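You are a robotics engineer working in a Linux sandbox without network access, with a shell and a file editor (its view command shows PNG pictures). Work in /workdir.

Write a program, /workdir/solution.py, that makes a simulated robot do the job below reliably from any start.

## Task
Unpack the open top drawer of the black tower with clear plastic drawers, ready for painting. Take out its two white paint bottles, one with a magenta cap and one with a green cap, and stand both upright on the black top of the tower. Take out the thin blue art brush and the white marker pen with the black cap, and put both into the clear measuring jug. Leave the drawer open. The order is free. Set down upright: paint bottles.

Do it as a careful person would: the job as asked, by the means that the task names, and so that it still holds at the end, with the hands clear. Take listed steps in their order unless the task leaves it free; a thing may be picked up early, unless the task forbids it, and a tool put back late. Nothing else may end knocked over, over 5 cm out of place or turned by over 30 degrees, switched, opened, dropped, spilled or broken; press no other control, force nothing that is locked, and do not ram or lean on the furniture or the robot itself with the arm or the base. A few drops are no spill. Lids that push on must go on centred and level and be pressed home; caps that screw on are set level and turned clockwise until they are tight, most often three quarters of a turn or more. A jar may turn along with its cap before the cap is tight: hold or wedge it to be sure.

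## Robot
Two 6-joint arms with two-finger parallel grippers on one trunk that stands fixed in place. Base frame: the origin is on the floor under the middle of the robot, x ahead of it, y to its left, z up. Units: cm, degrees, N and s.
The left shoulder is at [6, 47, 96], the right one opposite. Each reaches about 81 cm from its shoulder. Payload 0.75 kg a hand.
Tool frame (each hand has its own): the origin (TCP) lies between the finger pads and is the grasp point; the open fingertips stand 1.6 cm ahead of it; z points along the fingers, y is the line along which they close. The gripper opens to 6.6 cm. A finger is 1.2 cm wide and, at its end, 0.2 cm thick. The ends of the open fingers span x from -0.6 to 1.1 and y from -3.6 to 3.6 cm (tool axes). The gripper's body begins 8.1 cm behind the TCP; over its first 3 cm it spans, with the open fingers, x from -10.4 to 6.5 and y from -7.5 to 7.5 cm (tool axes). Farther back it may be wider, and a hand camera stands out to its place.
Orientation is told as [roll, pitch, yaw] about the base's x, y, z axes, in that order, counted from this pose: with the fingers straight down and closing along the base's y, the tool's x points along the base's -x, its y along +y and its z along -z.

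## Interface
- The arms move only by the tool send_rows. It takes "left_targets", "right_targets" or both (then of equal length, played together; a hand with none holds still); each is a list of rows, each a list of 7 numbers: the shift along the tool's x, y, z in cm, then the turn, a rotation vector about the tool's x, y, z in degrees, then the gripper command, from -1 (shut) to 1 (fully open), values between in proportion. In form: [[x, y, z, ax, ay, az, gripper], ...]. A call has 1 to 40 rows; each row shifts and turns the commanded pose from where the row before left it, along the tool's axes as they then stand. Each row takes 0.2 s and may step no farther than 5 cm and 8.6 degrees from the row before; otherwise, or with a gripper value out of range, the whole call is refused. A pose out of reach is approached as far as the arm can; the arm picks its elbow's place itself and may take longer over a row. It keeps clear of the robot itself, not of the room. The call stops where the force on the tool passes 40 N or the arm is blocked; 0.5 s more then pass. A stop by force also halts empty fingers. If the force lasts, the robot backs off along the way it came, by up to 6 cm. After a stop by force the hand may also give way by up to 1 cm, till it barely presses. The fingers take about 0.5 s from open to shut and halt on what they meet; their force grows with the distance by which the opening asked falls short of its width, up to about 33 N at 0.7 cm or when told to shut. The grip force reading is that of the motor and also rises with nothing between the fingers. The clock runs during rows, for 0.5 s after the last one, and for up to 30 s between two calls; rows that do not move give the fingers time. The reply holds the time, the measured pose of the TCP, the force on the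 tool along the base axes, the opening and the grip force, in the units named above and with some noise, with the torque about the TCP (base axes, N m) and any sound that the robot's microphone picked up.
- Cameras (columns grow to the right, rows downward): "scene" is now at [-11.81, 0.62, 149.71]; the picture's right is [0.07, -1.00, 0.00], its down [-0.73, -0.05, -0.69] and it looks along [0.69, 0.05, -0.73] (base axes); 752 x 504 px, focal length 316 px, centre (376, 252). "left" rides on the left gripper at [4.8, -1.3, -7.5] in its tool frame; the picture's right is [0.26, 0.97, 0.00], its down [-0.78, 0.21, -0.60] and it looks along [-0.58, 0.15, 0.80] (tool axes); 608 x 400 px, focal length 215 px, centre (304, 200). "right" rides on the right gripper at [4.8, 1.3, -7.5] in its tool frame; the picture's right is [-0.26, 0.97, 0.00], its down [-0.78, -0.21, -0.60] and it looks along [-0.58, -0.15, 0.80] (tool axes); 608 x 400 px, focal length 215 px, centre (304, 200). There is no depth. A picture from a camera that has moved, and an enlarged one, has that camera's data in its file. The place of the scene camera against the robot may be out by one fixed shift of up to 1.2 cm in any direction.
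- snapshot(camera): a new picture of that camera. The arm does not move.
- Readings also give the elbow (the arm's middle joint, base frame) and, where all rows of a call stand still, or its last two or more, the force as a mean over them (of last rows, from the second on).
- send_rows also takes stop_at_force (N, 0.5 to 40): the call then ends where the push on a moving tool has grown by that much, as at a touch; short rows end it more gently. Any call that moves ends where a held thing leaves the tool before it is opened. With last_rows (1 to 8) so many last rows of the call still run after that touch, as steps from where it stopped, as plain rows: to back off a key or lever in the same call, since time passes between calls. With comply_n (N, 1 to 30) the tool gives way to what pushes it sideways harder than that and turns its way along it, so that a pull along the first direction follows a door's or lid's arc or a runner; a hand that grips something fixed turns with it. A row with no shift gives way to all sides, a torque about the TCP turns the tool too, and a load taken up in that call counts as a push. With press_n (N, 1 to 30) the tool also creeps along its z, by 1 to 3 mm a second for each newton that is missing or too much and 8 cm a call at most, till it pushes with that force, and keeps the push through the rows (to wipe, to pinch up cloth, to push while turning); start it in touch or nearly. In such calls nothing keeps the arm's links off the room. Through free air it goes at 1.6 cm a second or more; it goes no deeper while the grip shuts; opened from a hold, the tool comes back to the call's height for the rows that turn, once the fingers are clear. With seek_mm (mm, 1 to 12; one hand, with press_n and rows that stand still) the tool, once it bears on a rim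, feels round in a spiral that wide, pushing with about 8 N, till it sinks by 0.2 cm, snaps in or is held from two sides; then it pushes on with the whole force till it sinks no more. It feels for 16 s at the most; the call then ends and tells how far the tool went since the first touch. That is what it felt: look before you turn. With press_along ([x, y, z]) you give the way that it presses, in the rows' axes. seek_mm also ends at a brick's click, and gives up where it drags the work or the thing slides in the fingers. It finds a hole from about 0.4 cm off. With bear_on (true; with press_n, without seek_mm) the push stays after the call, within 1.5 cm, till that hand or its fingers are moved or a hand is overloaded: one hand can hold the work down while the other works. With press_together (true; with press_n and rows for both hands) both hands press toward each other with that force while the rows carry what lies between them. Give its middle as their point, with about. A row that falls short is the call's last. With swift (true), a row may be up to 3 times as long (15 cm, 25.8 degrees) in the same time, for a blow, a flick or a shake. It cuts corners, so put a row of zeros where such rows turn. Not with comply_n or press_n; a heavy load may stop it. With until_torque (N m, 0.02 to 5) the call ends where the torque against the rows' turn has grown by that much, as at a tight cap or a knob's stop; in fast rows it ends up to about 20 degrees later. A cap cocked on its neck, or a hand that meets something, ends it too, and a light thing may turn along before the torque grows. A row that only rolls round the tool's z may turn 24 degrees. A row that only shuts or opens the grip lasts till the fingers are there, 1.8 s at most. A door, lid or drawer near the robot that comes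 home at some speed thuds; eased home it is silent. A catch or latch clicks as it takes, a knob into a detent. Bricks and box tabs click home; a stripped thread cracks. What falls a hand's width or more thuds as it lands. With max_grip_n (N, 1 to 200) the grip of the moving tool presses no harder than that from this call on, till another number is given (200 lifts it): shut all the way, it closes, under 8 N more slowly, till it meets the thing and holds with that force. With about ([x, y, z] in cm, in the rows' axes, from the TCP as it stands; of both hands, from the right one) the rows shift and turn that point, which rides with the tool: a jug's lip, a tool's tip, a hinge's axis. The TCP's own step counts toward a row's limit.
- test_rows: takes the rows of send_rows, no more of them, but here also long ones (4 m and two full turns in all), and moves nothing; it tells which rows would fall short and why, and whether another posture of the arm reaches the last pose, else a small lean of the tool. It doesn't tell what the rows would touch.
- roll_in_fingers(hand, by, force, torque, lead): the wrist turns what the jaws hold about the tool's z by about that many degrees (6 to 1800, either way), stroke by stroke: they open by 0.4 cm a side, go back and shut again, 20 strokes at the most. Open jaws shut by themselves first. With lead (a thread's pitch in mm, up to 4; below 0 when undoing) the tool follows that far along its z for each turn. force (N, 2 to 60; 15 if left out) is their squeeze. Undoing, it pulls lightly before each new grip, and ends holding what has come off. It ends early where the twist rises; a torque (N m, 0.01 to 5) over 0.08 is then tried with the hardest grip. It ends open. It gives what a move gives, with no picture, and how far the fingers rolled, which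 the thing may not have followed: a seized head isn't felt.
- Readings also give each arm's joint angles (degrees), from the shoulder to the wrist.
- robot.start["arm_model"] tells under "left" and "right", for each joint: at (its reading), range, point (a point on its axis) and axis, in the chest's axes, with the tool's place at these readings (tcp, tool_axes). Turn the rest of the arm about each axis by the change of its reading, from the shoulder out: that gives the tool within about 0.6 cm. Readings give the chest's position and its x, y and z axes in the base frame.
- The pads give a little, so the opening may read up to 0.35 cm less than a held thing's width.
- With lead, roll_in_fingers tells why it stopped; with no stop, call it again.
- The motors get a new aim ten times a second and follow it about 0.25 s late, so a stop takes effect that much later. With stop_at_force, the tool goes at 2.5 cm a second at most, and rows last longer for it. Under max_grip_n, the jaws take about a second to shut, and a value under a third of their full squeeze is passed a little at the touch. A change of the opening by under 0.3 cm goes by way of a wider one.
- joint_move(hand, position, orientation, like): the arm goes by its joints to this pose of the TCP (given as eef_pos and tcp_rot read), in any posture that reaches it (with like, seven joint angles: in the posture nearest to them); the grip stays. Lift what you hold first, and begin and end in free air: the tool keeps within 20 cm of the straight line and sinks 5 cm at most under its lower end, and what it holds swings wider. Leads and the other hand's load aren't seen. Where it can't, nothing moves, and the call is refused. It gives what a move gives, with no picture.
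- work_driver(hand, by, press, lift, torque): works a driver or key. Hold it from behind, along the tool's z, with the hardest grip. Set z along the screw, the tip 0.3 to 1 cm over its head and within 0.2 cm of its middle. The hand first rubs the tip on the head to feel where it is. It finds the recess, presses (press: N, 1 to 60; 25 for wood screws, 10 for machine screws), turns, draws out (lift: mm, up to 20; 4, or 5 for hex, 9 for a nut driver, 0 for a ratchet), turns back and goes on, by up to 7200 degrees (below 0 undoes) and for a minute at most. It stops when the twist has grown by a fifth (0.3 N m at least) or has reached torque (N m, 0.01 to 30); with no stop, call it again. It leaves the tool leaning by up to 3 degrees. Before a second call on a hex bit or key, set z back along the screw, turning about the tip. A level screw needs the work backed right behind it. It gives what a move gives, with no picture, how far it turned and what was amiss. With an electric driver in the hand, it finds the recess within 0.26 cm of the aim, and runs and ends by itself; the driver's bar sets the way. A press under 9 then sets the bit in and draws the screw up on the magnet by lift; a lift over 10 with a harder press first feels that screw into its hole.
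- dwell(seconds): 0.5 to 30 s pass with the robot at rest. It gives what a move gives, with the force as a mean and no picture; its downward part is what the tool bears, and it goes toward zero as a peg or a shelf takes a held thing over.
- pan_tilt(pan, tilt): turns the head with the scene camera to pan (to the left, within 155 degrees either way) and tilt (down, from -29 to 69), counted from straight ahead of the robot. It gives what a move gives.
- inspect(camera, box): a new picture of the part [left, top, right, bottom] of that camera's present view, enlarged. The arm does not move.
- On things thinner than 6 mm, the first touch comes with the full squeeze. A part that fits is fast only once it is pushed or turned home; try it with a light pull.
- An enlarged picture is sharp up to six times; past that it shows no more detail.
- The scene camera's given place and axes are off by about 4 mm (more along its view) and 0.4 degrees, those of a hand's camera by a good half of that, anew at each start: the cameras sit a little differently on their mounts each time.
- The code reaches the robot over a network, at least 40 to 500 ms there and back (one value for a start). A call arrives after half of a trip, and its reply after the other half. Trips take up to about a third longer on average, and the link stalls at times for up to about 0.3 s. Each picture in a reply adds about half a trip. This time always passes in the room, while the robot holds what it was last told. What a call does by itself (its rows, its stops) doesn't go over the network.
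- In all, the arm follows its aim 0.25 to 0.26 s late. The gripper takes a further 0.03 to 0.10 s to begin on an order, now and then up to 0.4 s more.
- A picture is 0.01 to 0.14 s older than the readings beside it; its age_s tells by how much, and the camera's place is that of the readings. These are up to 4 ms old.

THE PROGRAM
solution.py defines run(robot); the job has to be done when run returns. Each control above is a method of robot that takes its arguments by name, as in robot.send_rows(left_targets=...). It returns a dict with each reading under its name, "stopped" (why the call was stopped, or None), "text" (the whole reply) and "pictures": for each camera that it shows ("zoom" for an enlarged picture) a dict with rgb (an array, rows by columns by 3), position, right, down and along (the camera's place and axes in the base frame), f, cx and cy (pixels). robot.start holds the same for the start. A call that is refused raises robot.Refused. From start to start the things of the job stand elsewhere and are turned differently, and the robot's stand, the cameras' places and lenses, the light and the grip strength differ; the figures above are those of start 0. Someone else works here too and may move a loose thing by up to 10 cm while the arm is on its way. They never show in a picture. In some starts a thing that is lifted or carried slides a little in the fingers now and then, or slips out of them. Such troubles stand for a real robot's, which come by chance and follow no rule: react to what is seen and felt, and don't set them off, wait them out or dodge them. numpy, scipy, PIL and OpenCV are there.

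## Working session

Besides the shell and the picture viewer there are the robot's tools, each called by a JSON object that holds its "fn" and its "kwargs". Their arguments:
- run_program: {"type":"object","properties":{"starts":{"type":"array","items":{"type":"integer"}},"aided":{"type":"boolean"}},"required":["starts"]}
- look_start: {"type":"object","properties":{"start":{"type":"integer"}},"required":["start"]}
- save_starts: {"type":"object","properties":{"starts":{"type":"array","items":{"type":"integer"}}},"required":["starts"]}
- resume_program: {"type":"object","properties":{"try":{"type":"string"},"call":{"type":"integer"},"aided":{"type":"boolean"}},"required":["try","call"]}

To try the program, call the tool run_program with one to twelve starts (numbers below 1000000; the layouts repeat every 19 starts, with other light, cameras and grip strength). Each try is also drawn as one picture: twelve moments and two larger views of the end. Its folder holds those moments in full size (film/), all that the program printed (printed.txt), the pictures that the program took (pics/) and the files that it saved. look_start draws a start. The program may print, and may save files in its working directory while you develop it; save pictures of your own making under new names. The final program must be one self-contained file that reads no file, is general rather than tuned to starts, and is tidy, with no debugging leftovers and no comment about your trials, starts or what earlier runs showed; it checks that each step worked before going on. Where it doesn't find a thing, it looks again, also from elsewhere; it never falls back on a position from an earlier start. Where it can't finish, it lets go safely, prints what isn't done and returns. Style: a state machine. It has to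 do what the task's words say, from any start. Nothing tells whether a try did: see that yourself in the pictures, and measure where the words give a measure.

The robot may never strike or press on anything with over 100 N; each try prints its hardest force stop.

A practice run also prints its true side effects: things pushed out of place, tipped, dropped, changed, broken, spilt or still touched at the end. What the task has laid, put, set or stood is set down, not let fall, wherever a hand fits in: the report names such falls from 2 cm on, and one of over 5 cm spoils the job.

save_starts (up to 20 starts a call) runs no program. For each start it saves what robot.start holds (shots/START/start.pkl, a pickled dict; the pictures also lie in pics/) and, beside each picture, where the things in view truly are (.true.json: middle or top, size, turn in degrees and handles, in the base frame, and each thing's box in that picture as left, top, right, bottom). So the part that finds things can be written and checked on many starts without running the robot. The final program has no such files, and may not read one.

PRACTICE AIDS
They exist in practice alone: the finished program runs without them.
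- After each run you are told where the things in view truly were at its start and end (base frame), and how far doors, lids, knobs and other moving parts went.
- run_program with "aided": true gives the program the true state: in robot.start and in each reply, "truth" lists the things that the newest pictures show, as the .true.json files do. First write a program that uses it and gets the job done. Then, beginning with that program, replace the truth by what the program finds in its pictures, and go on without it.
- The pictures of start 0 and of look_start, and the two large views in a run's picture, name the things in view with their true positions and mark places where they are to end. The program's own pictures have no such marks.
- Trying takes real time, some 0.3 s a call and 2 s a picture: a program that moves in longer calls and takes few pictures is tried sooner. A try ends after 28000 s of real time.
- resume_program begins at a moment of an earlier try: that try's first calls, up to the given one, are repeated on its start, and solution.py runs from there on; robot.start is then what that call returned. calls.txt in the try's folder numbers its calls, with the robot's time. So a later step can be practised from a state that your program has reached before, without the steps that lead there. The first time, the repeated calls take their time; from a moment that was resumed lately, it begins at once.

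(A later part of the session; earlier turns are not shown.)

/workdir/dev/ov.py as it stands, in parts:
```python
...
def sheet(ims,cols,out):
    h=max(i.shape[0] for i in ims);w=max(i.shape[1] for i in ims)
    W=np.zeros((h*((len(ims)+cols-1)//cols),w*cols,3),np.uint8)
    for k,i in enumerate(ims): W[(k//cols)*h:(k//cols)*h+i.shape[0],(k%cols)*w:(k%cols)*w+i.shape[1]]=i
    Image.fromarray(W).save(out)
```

View /workdir/v/a.png

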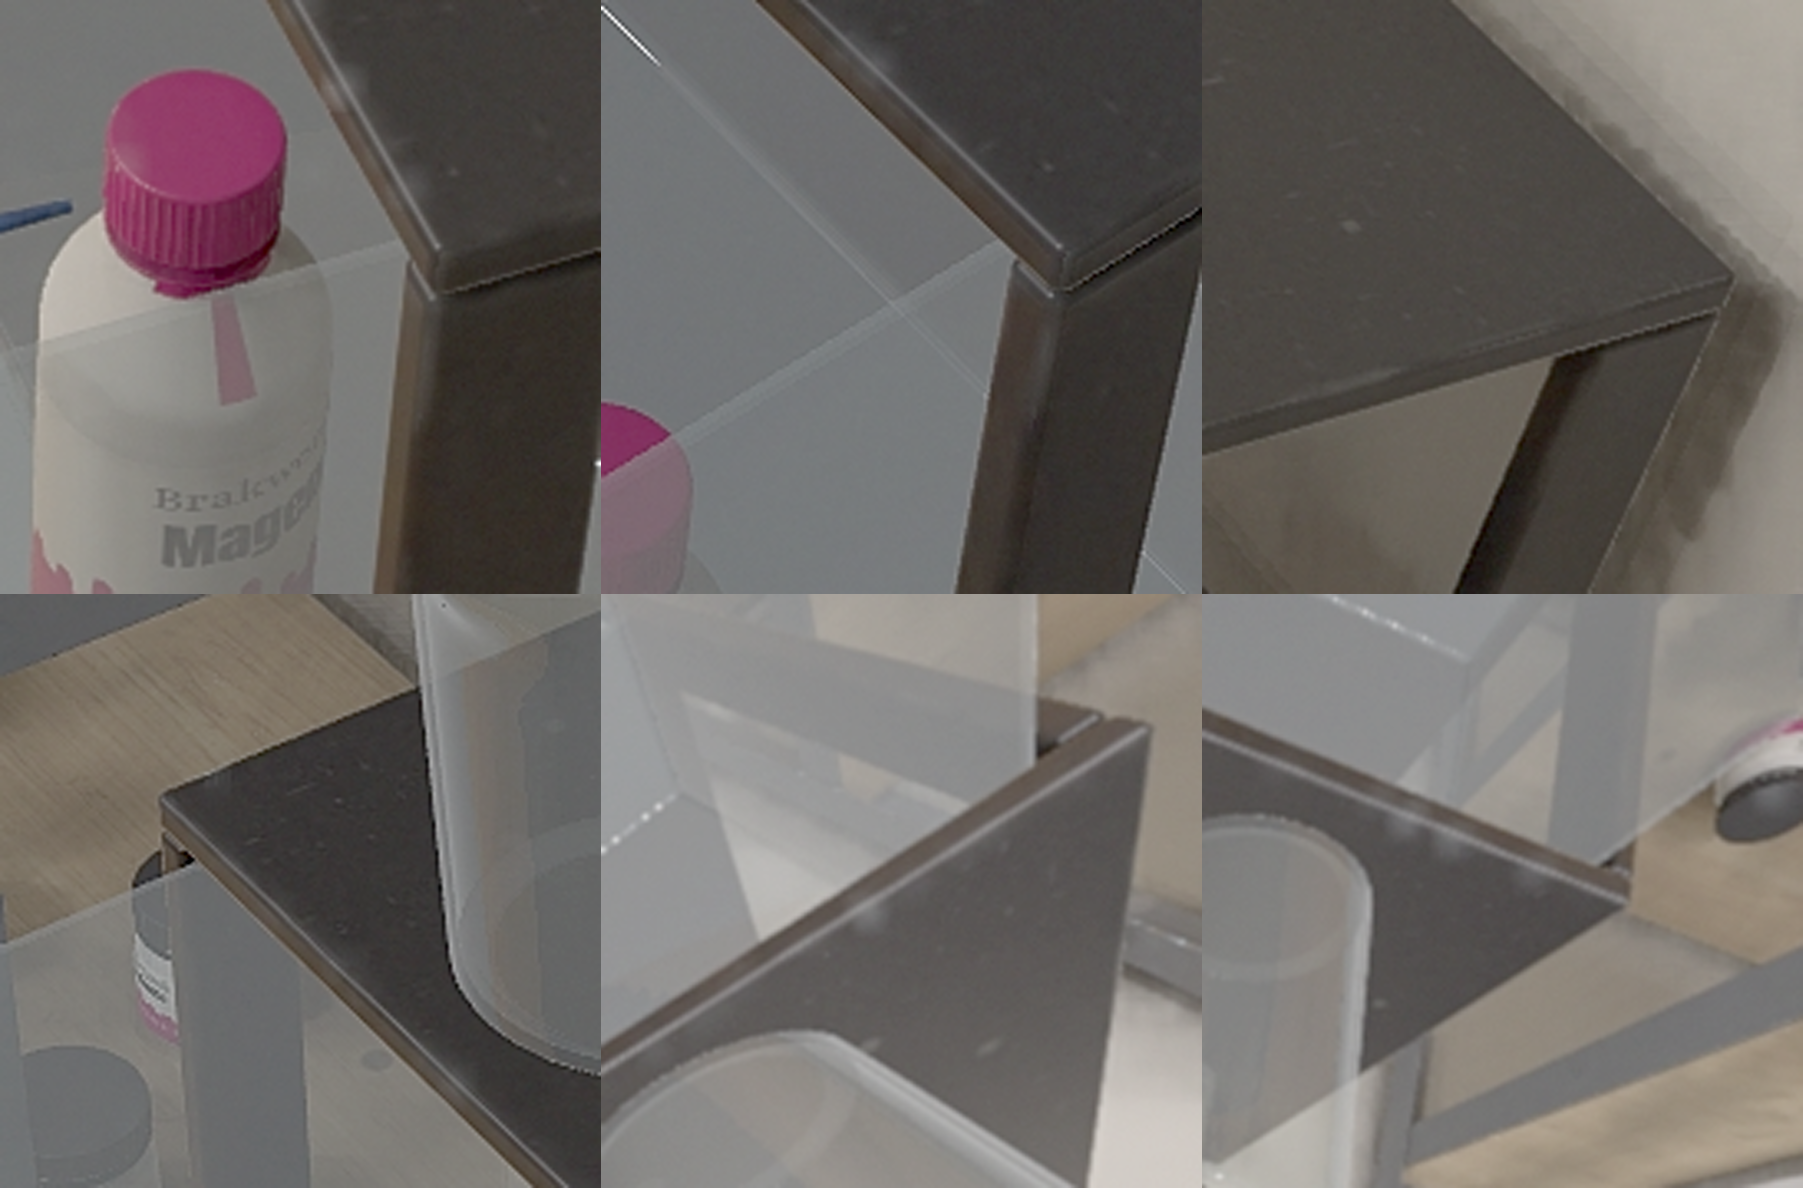

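```bash
cd /workdir; ls -la . dev runs shots | head -100; cat solution.py; cat dev/lib.py
```

```text
.:
total 40
drwxr-xr-x  8 agent agent 4096 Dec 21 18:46 .
drwxr-xr-x 22 root  root  4096 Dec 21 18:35 ..
drwxr-xr-x  3 agent agent 4096 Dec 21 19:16 dev
drwxr-xr-x  2 agent agent 4096 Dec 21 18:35 pics
drwxr-xr-x  9 agent agent 4096 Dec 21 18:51 runs
drwxr-xr-x 21 agent agent 4096 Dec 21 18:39 shots
-rw-r--r--  1 agent agent 1651 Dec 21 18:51 solution.py
drwxr-xr-x  3 agent agent 4096 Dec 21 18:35 start0
-rw-r--r--  1 agent agent  745 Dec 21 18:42 tools_sum.py
drwxr-xr-x  2 agent agent 4096 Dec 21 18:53 v

dev:
total 56
drwxr-xr-x 3 agent agent 4096 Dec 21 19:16 .
drwxr-xr-x 8 agent agent 4096 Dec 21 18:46 ..
drwxr-xr-x 2 agent agent 4096 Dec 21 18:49 __pycache__
-rw-r--r-- 1 agent agent  224 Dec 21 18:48 ba.npy
-rw-r--r-- 1 agent agent 1932 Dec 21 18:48 ba.py
-rw-r--r-- 1 agent agent 2460 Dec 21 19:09 ba2.py
-rw-r--r-- 1 agent agent 4453 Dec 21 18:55 edges.py
-rw-r--r-- 1 agent agent 4113 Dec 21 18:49 lib.py
-rw-r--r-- 1 agent agent  543 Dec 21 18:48 o2.py
-rw-r--r-- 1 agent agent  918 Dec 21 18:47 ov.py
-rw-r--r-- 1 agent agent 2087 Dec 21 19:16 prof.py
-rw-r--r-- 1 agent agent  466 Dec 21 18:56 t1.py

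runs:
total 36
drwxr-xr-x 9 agent agent 4096 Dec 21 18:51 .
drwxr-xr-x 8 agent agent 4096 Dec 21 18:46 ..
drwxr-xr-x 4 agent agent 4096 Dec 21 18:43 002_start0
drwxr-xr-x 4 agent agent 4096 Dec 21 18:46 003_start0
drwxr-xr-x 4 agent agent 4096 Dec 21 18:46 003_start1
drwxr-xr-x 4 agent agent 4096 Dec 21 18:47 004_start1
drwxr-xr-x 4 agent agent 4096 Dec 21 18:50 005_start0
drwxr-xr-x 4 agent agent 4096 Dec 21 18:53 006_start0
drwxr-xr-x 4 agent agent 4096 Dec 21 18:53 006_start19

shots:
total 84
drwxr-xr-x 21 agent agent 4096 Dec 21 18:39 .
drwxr-xr-x  8 agent agent 4096 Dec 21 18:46 ..
drwxr-xr-x  3 agent agent 4096 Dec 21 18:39 0
drwxr-xr-x  3 agent agent 4096 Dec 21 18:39 1
drwxr-xr-x  3 agent agent 4096 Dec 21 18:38 10
drwxr-xr-x  3 agent agent 4096 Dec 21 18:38 11
drwxr-xr-x  3 agent agent 4096 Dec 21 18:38 12
drwxr-xr-x  3 agent agent 4096 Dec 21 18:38 13
drwxr-xr-x  3 agent agent 4096 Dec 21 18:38 14
drwxr-xr-x  3 agent agent 4096 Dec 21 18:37 15
drwxr-xr-x  3 agent agent 4096 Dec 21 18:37 16
drwxr-xr-x  3 agent agent 4096 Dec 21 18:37 17
drwxr-xr-x  3 agent agent 4096 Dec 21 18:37 18
drwxr-xr-x  3 agent agent 4096 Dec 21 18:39 2
drwxr-xr-x  3 agent agent 4096 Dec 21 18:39 3
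drwxr-xr-x  3 agent agent 4096 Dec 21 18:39 4
drwxr-xr-x  3 agent agent 4096 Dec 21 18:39 5
drwxr-xr-x  3 agent agent 4096 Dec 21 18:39 6
drwxr-xr-x  3 agent agent 4096 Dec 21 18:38 7
drwxr-xr-x  3 agent agent 4096 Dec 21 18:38 8
drwxr-xr-x  3 agent agent 4096 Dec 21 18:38 9
import sys, pickle
sys.path.insert(0,'/workdir/dev')
from lib import *
def run(robot):
    robot=Rec(robot)
    s=robot.start; hand='left'
    o,Rt=tower(0)
    cmd=list(pose(s,hand))
    def go(p,R,g=1):
        assert ik(hand,p,R) is not None,(p,R)
        rows=rows_to(cmd[0],cmd[1],p,R,g)
        r=robot.send_rows(left_targets=rows+[[0,0,0,0,0,0,g]]*2); cmd[:]=[p,R]
        P,Q=pose(r,hand)
        print(r['stopped'],'err',(P-p).round(2),Rot.from_matrix(Q@R.T).as_rotvec(degrees=True).round(1),r['left_force'],q_of(r,hand),r['left_grip_width'])
        assert np.linalg.norm(P-p)<2 and 'out of reach' not in r['text']
        return r
    c=Cam(s['pictures']['scene'])
    def look(P,w):
        px=c.proj(P); h=w*504/752
        b=np.array([px[0]-w/2,px[1]-h/2,px[0]+w/2,px[1]+h/2])
        b[[0,2]]-=min(b[0],0)+max(b[2]-752,0); b[[1,3]]-=min(b[1],0)+max(b[3]-504,0)
        robot.inspect(camera='scene',box=[int(x) for x in b])
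    p=np.array([42,-2,116.]); d=p+[0,8,0]-c.p; d/=np.linalg.norm(d)
    z=np.cross(d,[0,0,1]); z/=np.linalg.norm(z)
    go(np.array([38,15,116.]),grasp_R(-60,45))
    Ra=frame(z,np.cross(z,d)); 
    if Ra[2,0]>0: Ra=Ra@Rz(180)
    Rb=Ra@Rz(-90)
    go(p,Rb,-1); look(p-10*z,270); look(p-5*z,150); look(p-30*z,450)
    go(np.array([38,15,116.]),grasp_R(-60,45))
    for P,az,t,ro in [((38,0,105),-45,0,0),((38,0,98),-45,20,0),((30,0,108),-45,45,0),((35,0,98),-45,10,60),((35,0,98),-45,10,120),((35,0,98),-45,10,0),((35,0,98),-45,10,-60),((35,0,98),-45,10,-120),((35,0,98),-45,10,0),((35,2,85),-45,10,0),((45,10,105),-45,10,0)]:
        go(Rt@np.array(P,float)+o,grasp_R(az,t,ro),-1); robot.snapshot(camera='left')
import json, pickle, numpy as np, cv2
from scipy.spatial.transform import Rotation as Rot
from PIL import Image
R0=np.diag([-1.,1,-1])
def rpy2R(r): return Rot.from_euler('xyz',r,degrees=True).as_matrix()@R0
def R2rpy(R): return Rot.from_matrix(R@R0).as_euler('xyz',degrees=True)
def loadpic(p):
    d=json.load(open(p[:-4]+'.json')); d['rgb']=np.array(Image.open(p).convert('RGB')); return d
class Cam:
    def __init__(s,d):
        s.p=np.array(d['position'],float); M=np.array([d['right'],d['down'],d['along']],float).T
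        u,_,vt=np.linalg.svd(M); s.R=u@vt; s.f=d['f']; s.c=np.array([d['cx'],d['cy']],float); s.rgb=d.get('rgb')
    def proj(s,P):
        q=(np.asarray(P,float)-s.p)@s.R
        return q[...,:2]/q[...,2:]*s.f+s.c
    def ray(s,px):
        px=np.asarray(px,float); d=np.concatenate([(px-s.c)/s.f,np.ones(px.shape[:-1]+(1,))],-1)@s.R.T
        return d/np.linalg.norm(d,axis=-1,keepdims=True)
    def atz(s,px,z):
        d=s.ray(px); return s.p+d*((z-s.p[2])/d[...,2])[...,None]
    def moved(s,x):
        import copy; c=copy.copy(s); c.p=s.p+x[:3]; c.R=Rot.from_rotvec(np.radians(x[3:6])).as_matrix()@s.R; return c
def tower(start):
    o,a=(np.array([55,-48.3,0]),90) if start%19==1 else (np.array([66,-2.3,0]),135)
    R=Rot.from_euler('z',a,degrees=True).as_matrix()
    return o,R
def in_tower(cam,start):
    import copy; o,R=tower(start); c=copy.copy(cam); c.p=R.T@(cam.p-o); c.R=R.T@cam.R; return c
def Rx(a): return Rot.from_euler('x',a,degrees=True).as_matrix()
def Ry(a): return Rot.from_euler('y',a,degrees=True).as_matrix()
def Rz(a): return Rot.from_euler('z',a,degrees=True).as_matrix()
TOOL=np.array([[0,0,1],[0,1,0],[-1,0,0.]])
SH={'left':np.array([6,47,96.]),'right':np.array([6,-47,96.])}
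SG={'left':np.array([-1,1,1,-1,1,-1.]),'right':np.ones(6)}
LO=np.array([-175,-104,2,-175,-105,-175.]);HI=np.array([175,70,178,175,126,175.])
def q_of(r,hand): return np.array(r[hand+'_joint angles'])[[0,1,3,4,5,6]]*SG[hand]
def fk(hand,q):
    R1=Rz(q[0]); e=SH[hand]+R1@Ry(q[1])@np.array([5.955,0,30]); R3=R1@Ry(q[1]+q[2]-90); w=e+30*R3[:,0]
    R=R3@Rx(q[3])@Ry(q[4])@Rx(q[5])@TOOL
    return w+20*R[:,2],R,e,w
def ik(hand,p,R):
    w=p-20*R[:,2]-SH[hand]; a=np.degrees(np.arctan2(w[1],w[0])); r=np.hypot(w[0],w[1]); d=np.hypot(r,w[2]); L=np.hypot(5.955,30)
    if d>L+30: return None
    up=np.degrees(np.arctan2(w[2],r)+np.arccos((L*L+d*d-900)/(2*L*d)))
    fo=np.degrees(np.arctan2(w[2],r)-np.arccos((900+d*d-L*L)/(60*d)))
    q2=90-up-np.degrees(np.arctan2(5.955,30)); q4=-fo-q2+90
    e=Rot.from_matrix((Rz(a)@Ry(-fo)).T@R@TOOL.T).as_euler('XYX',degrees=True)
    q=np.array([a,q2,q4,*e])
    return q if (q>LO).all() and (q<HI).all() else None
def rows_to(p0,R0_,p1,R1,g,ds=3.,da=7.):
    rv=Rot.from_matrix(R0_.T@R1).as_rotvec(degrees=True)
    n=int(max(1,np.ceil(np.linalg.norm(p1-p0)/ds),np.ceil(np.linalg.norm(rv)/da)))
    out=[];R=R0_
    for i in range(n):
        out.append([*(R.T@(p1-p0)/n),*(rv/n),g]); R=R@Rot.from_rotvec(rv/n,degrees=True).as_matrix()
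    return [[float(x) for x in r] for r in out]
def pose(r,hand): return np.array(r[hand+'_eef_pos']),rpy2R(r[hand+'_tcp_rot'])
class Rec:
    """Records every call and reply (without pixels) in log.pkl."""
    def __init__(s,robot):
        s._r=robot; s.start=robot.start; s.Refused=robot.Refused; s._f=open('log.pkl','wb'); s._n=0; s._dump('start',{},robot.start)
    def _dump(s,n,k,r):
        r={a:b for a,b in r.items() if a!='pictures'}
        pickle.dump((s._n,n,k,r),s._f); s._f.flush()
    def __getattr__(s,n):
        def f(**k):
            s._n+=1
            r=getattr(s._r,n)(**k); s._dump(n,k,r); return r
        return f
def readlog(run):
    out=[];f=open(f'/workdir/runs/{run}/log.pkl','rb')
    while True:
        try: out.append(pickle.load(f))
        except EOFError: return out
def frame(z,yhint):
    z=np.array(z,float);z/=np.linalg.norm(z);y=np.array(yhint,float);y-=z*(y@z);y/=np.linalg.norm(y);return np.stack([np.cross(y,z),y,z],1)
def grasp_R(az,tilt,roll=0):
    """fingers lean from straight down by tilt toward azimuth az"""
    return Rz(az)@Ry(-tilt)@R0@Rz(roll)
```

```bash
cd /workdir; cat dev/edges.py dev/ov.py; cat tools_sum.py; python3 tools_sum.py
```

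```text
from ov import *
from scipy.optimize import least_squares
G0=dict(th=19.5,tz=87.0,df=47.4,dw=17.9,dr=86.5,dz=66.3,db=9.8,lf=19.4,lw=17.9,l1=65.2,l2=44.,l3=23.,l4=2.,hu=50,hw=8.5)
def model(g):
    h=g['th'];E=[]
    for z in (88,g['tz']):
        E+=[((h,-h,z),(h,h,z)),((-h,h,z),(h,h,z)),((-h,-h,z),(h,-h,z))]
    E+=[((-h,-h,88),(-h,h,88))]
    f,w=g['df'],g['dw']
    for z in (g['dr'],g['dz']):
        E+=[((f,-w,z),(f,w,z)),((19.5,w,z),(f,w,z)),((19.5,-w,z),(f,-w,z))]
    E+=[((f,s*w,g['dz']),(f,s*w,g['dr'])) for s in (-1,1)]
    f,w=g['lf'],g['lw']
    E+=[((f,s*w,g['l4']),(f,s*w,g['l1'])) for s in (-1,1)]
    E+=[((f,-w,g[k]),(f,w,g[k])) for k in ('l1','l2','l3','l4')]
    return np.array(E,float)
LSD=cv2.createLineSegmentDetector(cv2.LSD_REFINE_STD,0.8,0.6,1.2)
def segments(rgb,minlen=14):
    lab=cv2.cvtColor(cv2.GaussianBlur(rgb,(0,0),0.7).astype(np.float32)/255,cv2.COLOR_RGB2Lab)
    out=[]
    for ch in (lab[...,0]*3,lab[...,2]*5+90):
        s=LSD.detect(np.clip(ch,0,255).astype(np.uint8))[0]
        if s is not None: out.append(s.reshape(-1,2,2)+0.5)
    S=np.concatenate(out).astype(float)
    return S[np.linalg.norm(S[:,0]-S[:,1],axis=1)>minlen]
def seg_rays(cam,S):
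    d=np.concatenate([(S-cam.c)/cam.f,np.ones((len(S),2,1))],2); return d/np.linalg.norm(d,axis=2,keepdims=True)
def pairs(cam,rays,E,tol,atol):
    W=rays@cam.R.T; a=E[:,0]-cam.p; b=E[:,1]-cam.p
    a/=np.linalg.norm(a,axis=1)[:,None]; b/=np.linalg.norm(b,axis=1)[:,None]
    n=np.cross(a,b); n/=np.linalg.norm(n,axis=1)[:,None]
    m=np.cross(W[:,0],W[:,1]); m/=np.linalg.norm(m,axis=1)[:,None]
    d=np.abs(W@n.T).max(1); mid=W.mean(1)
    inside=(mid@np.cross(n,a).T>-tol)&(mid@np.cross(b,n).T>-tol)
    return np.nonzero((d<tol)&inside&(np.abs(m@n.T)>np.cos(atol)))
def resid(cam,rays,E,i,j):
    n=np.cross(E[j,0]-cam.p,E[j,1]-cam.p); n/=np.linalg.norm(n,axis=1)[:,None]
    return np.einsum('kij,kj->ki',rays[i]@cam.R.T,n)
def about(cam,x,c):
    k=cam.moved(np.r_[0,0,0,x[3:]]); k.p=c+x[:3]+Rot.from_rotvec(x[3:],degrees=True).apply(cam.p-c); return k
def fit(cam,tcp,E,verbose=False):
    S=segments(cam.rgb); rays=seg_rays(cam,S); ln=np.linalg.norm(rays[:,0]-rays[:,1],axis=1)
    i,j=pairs(cam,rays,E,np.radians(9),np.radians(12))
    r0=resid(cam,rays,E,i,j); J=np.stack([(resid(about(cam,np.eye(6)[k]*.1,tcp),rays,E,i,j)-r0)/.1 for k in range(6)],-1)
    g=np.arange(-7,7.1,.7); H=np.stack(np.meshgrid(g,g,g),-1).reshape(-1,3)
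    r=np.abs(r0[None]+np.einsum('kij,hj->hki',J[...,3:],H)).max(2)
    w=np.exp(-(r/np.radians(.9))**2)*ln[i]
    sc=sum(np.sqrt(w[:,j==e].sum(1)) for e in np.unique(j))
    best=None;tried=[]
    for h in np.argsort(-sc)[:200]:
        if any(np.abs(H[h]-t).max()<1.5 for t in tried): continue
        tried.append(H[h]); x=np.r_[0,0,0,H[h]]
        for s in (1.,.7,.5,.35,.25,.25):
            c=about(cam,x,tcp); r=resid(c,rays,E,i,j); sg=np.radians(s)
            w=np.exp(-(np.abs(r).max(1)/sg)**2/2)*ln[i]/0.1
            A=(J*np.sqrt(w)[:,None,None]/sg).reshape(-1,6); b=(r*np.sqrt(w)[:,None]/sg).ravel()
            P=np.diag(1/np.array([.8,.8,.8,4,4,4])**2)
            x=x-np.linalg.solve(A.T@A+P,A.T@b+P@x)
        q=sum(np.sqrt(w[j==e].sum()) for e in np.unique(j))-0.25*x@P@x
        if best is None or q>best[0]: best=(q,x,w,np.linalg.inv(A.T@A+P))
        if len(tried)>5: break
    q,x,w,C=best; k=w/(ln[i]/0.1)>0.3
    return dict(q=q,x=x,C=C,S=S,rays=rays,i=i[k],j=j[k],ln=ln)
def hand_pics(run,hand='left'):
    import glob
    F=sorted(glob.glob(f'/workdir/runs/{run}/pics/*_{hand}.png'));k=1;out=[]
    L=readlog(run); last=L[0][3]; out.append((F[0],last))
    for n,name,kw,r in L[1:]:
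        if hand+'_eef_pos' in r: last=r
        if name=='snapshot' and kw['camera']==hand: out.append((F[k],last));k+=1
    return out
if __name__=='__main__':
    import sys,time
    np.set_printoptions(precision=2,suppress=True,linewidth=150)
    run=sys.argv[1]; o,Rt=tower(0); E=model(G0); ims=[]
    for f,r in hand_pics(run):
        c=in_tower(Cam(loadpic(f)),0); tcp=Rt.T@(np.array(r['left_eef_pos'])-o); t=time.time()
        F=fit(c,tcp,E); print(round(F['q'],1),F['x'],np.sqrt(np.diag(F['C'])),q_of(r,'left'),round(time.time()-t,2))
        im=bright(c.rgb,.8); draw(im,about(c,F['x'],tcp),E,(255,0,0))
        for s in F['S'][F['i']]: cv2.line(im,tuple(((s[0]-.5)*16).astype(int)),tuple(((s[1]-.5)*16).astype(int)),(0,255,0),1,cv2.LINE_AA,4)
        ims.append(im)
    sheet(ims,3,'../v/b.png')
from lib import *
def box_edges(lo,hi):
    E=[]
    for a in range(3):
        b,c=[i for i in range(3) if i!=a]
        for x in (lo[b],hi[b]):
            for y in (lo[c],hi[c]):
                p=np.zeros(3);q=np.zeros(3);p[a]=lo[a];q[a]=hi[a];p[b]=q[b]=x;p[c]=q[c]=y;E.append((p,q))
    return E
def draw(im,cam,E,col,sc=1):
    for p,q in E:
        P=np.linspace(p,q,20); ok=((P-cam.p)@cam.R[:,2])>1
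        px=(cam.proj(P[ok])*sc-0.5)*16
        if len(px)>1 and np.abs(px).max()<1e6: cv2.polylines(im,[px.astype(np.int32)],False,col,1,cv2.LINE_AA,4)
def bright(rgb,g=0.6): return (255*(rgb/255.)**g).astype(np.uint8)
def sheet(ims,cols,out):
    h=max(i.shape[0] for i in ims);w=max(i.shape[1] for i in ims)
    W=np.zeros((h*((len(ims)+cols-1)//cols),w*cols,3),np.uint8)
    for k,i in enumerate(ims): W[(k//cols)*h:(k//cols)*h+i.shape[0],(k%cols)*w:(k%cols)*w+i.shape[1]]=i
    Image.fromarray(W).save(out)
import json,pickle,numpy as np
for s in range(19):
    L=json.load(open(f'shots/{s}/pics/000_scene.true.json'))['things']
    for c in ['left','right']:
        for t in json.load(open(f'shots/{s}/pics/000_{c}.true.json'))['things']:
            if not any(t['name']==x['name'] and t.get('centre')==x.get('centre') for x in L): L.append(t)
    o,a=(np.array([55,-48.3]),90) if s==1 else (np.array([66,-2.3]),135)
    U=np.array([np.cos(np.radians(a)),np.sin(np.radians(a))]);V=np.array([-U[1],U[0]])
    out=[]
    for t in sorted(L,key=lambda t:t['name']):
        if 'centre' in t:
            p=np.array(t['centre'][:2])-o
            out.append('%s(%.1f,%.1f,%d)'%(t['name'][:5],p@U,p@V,(t['yaw']-a+180)%360-180))
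    print(s,' '.join(out))
0 art b(29.3,-6.9,-2) lid(38.3,-12.7,-55) magen(24.7,15.2,100) marke(38.3,6.0,0) measu(11.2,-7.3,-168) sea g(38.3,-12.7,-55)
1 art b(28.5,-0.5,0) lid(19.6,10.8,-157) magen(19.6,10.8,-157) marke(38.3,5.9,0) measu(6.5,7.9,-81) sea g(26.0,-8.0,153)
2 art b(20.2,-3.2,-27) lid(43.3,-9.9,-133) magen(22.1,10.5,-164) marke(38.3,6.0,0) measu(12.8,9.3,104) sea g(43.3,-9.9,-133)
3 art b(22.3,-4.3,-148) lid(30.4,9.9,-8) magen(30.4,9.9,-8) marke(38.3,6.0,0) measu(11.1,1.8,86) sea g(42.5,-11.4,41)
4 art b(23.3,3.1,-13) lid(43.9,14.5,-114) magen(43.9,14.5,-114) marke(38.3,6.0,0) measu(13.9,-8.1,84) sea g(23.3,-11.5,-78)
5 art b(20.6,-8.1,13) lid(41.8,-5.7,-172) lid(26.2,14.6,35) magen(26.2,14.6,35) marke(38.3,6.0,0) measu(8.7,6.3,90) sea g(41.8,-5.7,-172)
6 art b(28.3,-6.9,-172) lid(24.3,13.2,40) magen(24.3,13.2,40) marke(38.3,6.0,0) measu(9.1,2.7,124) sea g(30.6,-14.8,-37)
7 art b(26.8,-1.9,138) magen(20.2,13.6,-12) marke(38.3,6.0,0) measu(9.5,3.6,26) sea g(31.6,-15.2,-116)
8 art b(24.2,-1.4,6) lid(27.7,13.4,-32) magen(27.7,13.4,-32) marke(38.3,6.0,0) measu(7.3,7.7,-80) sea g(29.6,-12.9,-125)
9 art b(32.6,2.3,89) magen(23.6,5.8,21) marke(38.3,6.0,0) measu(9.8,8.8,95) sea g(27.3,-6.9,160)
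10 art b(24.3,-6.2,-91) lid(28.0,10.3,-14) magen(28.0,10.3,-14) marke(38.3,6.0,0) measu(9.1,-2.2,-27) sea g(34.6,-10.4,144)
11 art b(17.0,-6.4,114) lid(30.0,9.6,-46) lid(36.7,-7.0,-61) magen(30.0,9.6,-46) marke(38.3,6.0,0) measu(9.4,8.8,-129) sea g(36.7,-7.0,-61)
12 art b(17.8,-6.5,-97) lid(23.3,10.0,155) magen(23.3,10.0,155) marke(38.3,6.0,0) measu(8.2,0.3,82) sea g(25.4,-11.8,40)
13 art b(18.0,-6.8,-69) magen(23.3,13.2,-61) marke(38.3,6.0,0) measu(10.7,9.3,125) sea g(31.3,-14.6,168)
14 art b(20.4,3.0,-53) lid(32.5,15.0,-84) magen(32.5,15.0,-84) marke(38.3,6.0,0) measu(8.6,5.8,157) sea g(42.9,-11.7,71)
15 art b(20.2,1.3,-150) magen(22.3,14.4,-91) marke(38.3,6.0,0) measu(11.7,11.2,52) sea g(40.1,-11.7,-67)
16 art b(20.9,-2.2,16) lid(26.2,12.7,-125) magen(26.2,12.7,-125) marke(38.3,6.0,0) measu(11.3,-9.3,73) sea g(41.5,-14.2,68)
17 art b(17.0,-5.4,71) magen(27.5,15.2,-168) marke(38.3,6.0,0) measu(10.2,3.3,39) sea g(28.8,-1.9,-124)
18 art b(23.4,12.5,-8) lid(27.4,5.9,-72) magen(27.4,5.9,-72) marke(38.3,6.0,0) measu(11.8,9.8,165) sea g(26.0,-9.5,165)
```

View /workdir/start0/pics/000_scene.png

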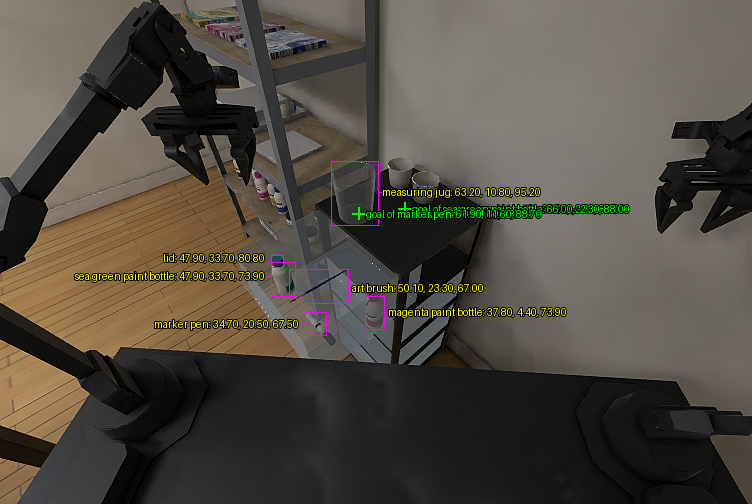

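```bash
cd /workdir/dev; python3 -c "
from ov import *
import glob
F=sorted(glob.glob('../runs/006_start0/pics/*_left.png')); print(F)
sheet([np.array(Image.open(f).convert('RGB')) for f in F],3,'../v/a.png')
F=sorted(glob.glob('../runs/003_start0/pics/*.png')); print(F)
F=sorted(glob.glob('../runs/004_start1/pics/*.png')); print(F)
"; cat ../shots/0/pics/000_scene.true.json | head -c 3000
```

```text
['../runs/006_start0/pics/000_left.png', '../runs/006_start0/pics/010_left.png', '../runs/006_start0/pics/012_left.png', '../runs/006_start0/pics/014_left.png', '../runs/006_start0/pics/017_left.png', '../runs/006_start0/pics/019_left.png', '../runs/006_start0/pics/022_left.png', '../runs/006_start0/pics/024_left.png', '../runs/006_start0/pics/027_left.png', '../runs/006_start0/pics/029_left.png', '../runs/006_start0/pics/032_left.png', '../runs/006_start0/pics/034_left.png']
['../runs/003_start0/pics/000_left.png', '../runs/003_start0/pics/000_right.png', '../runs/003_start0/pics/000_scene.png', '../runs/003_start0/pics/003_scene.png', '../runs/003_start0/pics/004_zoom.png', '../runs/003_start0/pics/005_zoom.png', '../runs/003_start0/pics/006_zoom.png', '../runs/003_start0/pics/007_zoom.png', '../runs/003_start0/pics/008_zoom.png']
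['../runs/004_start1/pics/000_left.png', '../runs/004_start1/pics/000_right.png', '../runs/004_start1/pics/000_scene.png', '../runs/004_start1/pics/003_scene.png', '../runs/004_start1/pics/004_zoom.png', '../runs/004_start1/pics/005_zoom.png', '../runs/004_start1/pics/006_zoom.png', '../runs/004_start1/pics/007_zoom.png', '../runs/004_start1/pics/008_zoom.png']
{"time_s": 0.0, "things": [{"name": "magenta paint bottle", "centre": [37.8, 4.4, 73.9], "size": [5.2, 5.2, 14.8], "yaw": -125.0, "tilt": 0, "foot_top_z": [66.5, 81.3], "box": [365, 296, 384, 329]}, {"name": "plastic drawer tower top", "top": [66.0, -2.3, 88.0], "size": [37.8, 37.8], "yaw": -135.0}, {"name": "sea green paint bottle", "centre": [47.9, 33.7, 73.9], "size": [5.2, 5.2, 14.8], "yaw": 80.0, "tilt": 0, "foot_top_z": [66.5, 81.3], "box": [271, 262, 295, 296]}, {"name": "art brush", "centre": [50.1, 23.3, 67.0], "size": [22.5, 0.9, 1.0], "yaw": 133.0, "tilt": 0, "foot_top_z": [66.5, 67.5], "box": [289, 269, 348, 303]}, {"name": "measuring jug", "centre": [63.2, 10.8, 95.2], "size": [17.3, 12.0, 14.5], "yaw": -33.0, "tilt": 0, "foot_top_z": [88.0, 102.5], "handles": [[69.9, 6.4, 96.0]], "box": [331, 161, 378, 225]}, {"name": "marker pen", "centre": [34.7, 20.5, 67.5], "size": [1.8, 1.8, 11.9], "yaw": 135.0, "tilt": 90, "foot_top_z": [66.5, 68.4], "box": [305, 312, 326, 335]}, {"name": "lid", "centre": [47.9, 33.7, 80.8], "size": [3.1, 3.1, 1.8], "yaw": 80.0, "tilt": 0, "foot_top_z": [79.9, 81.7], "box": [271, 255, 283, 267]}]}
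```

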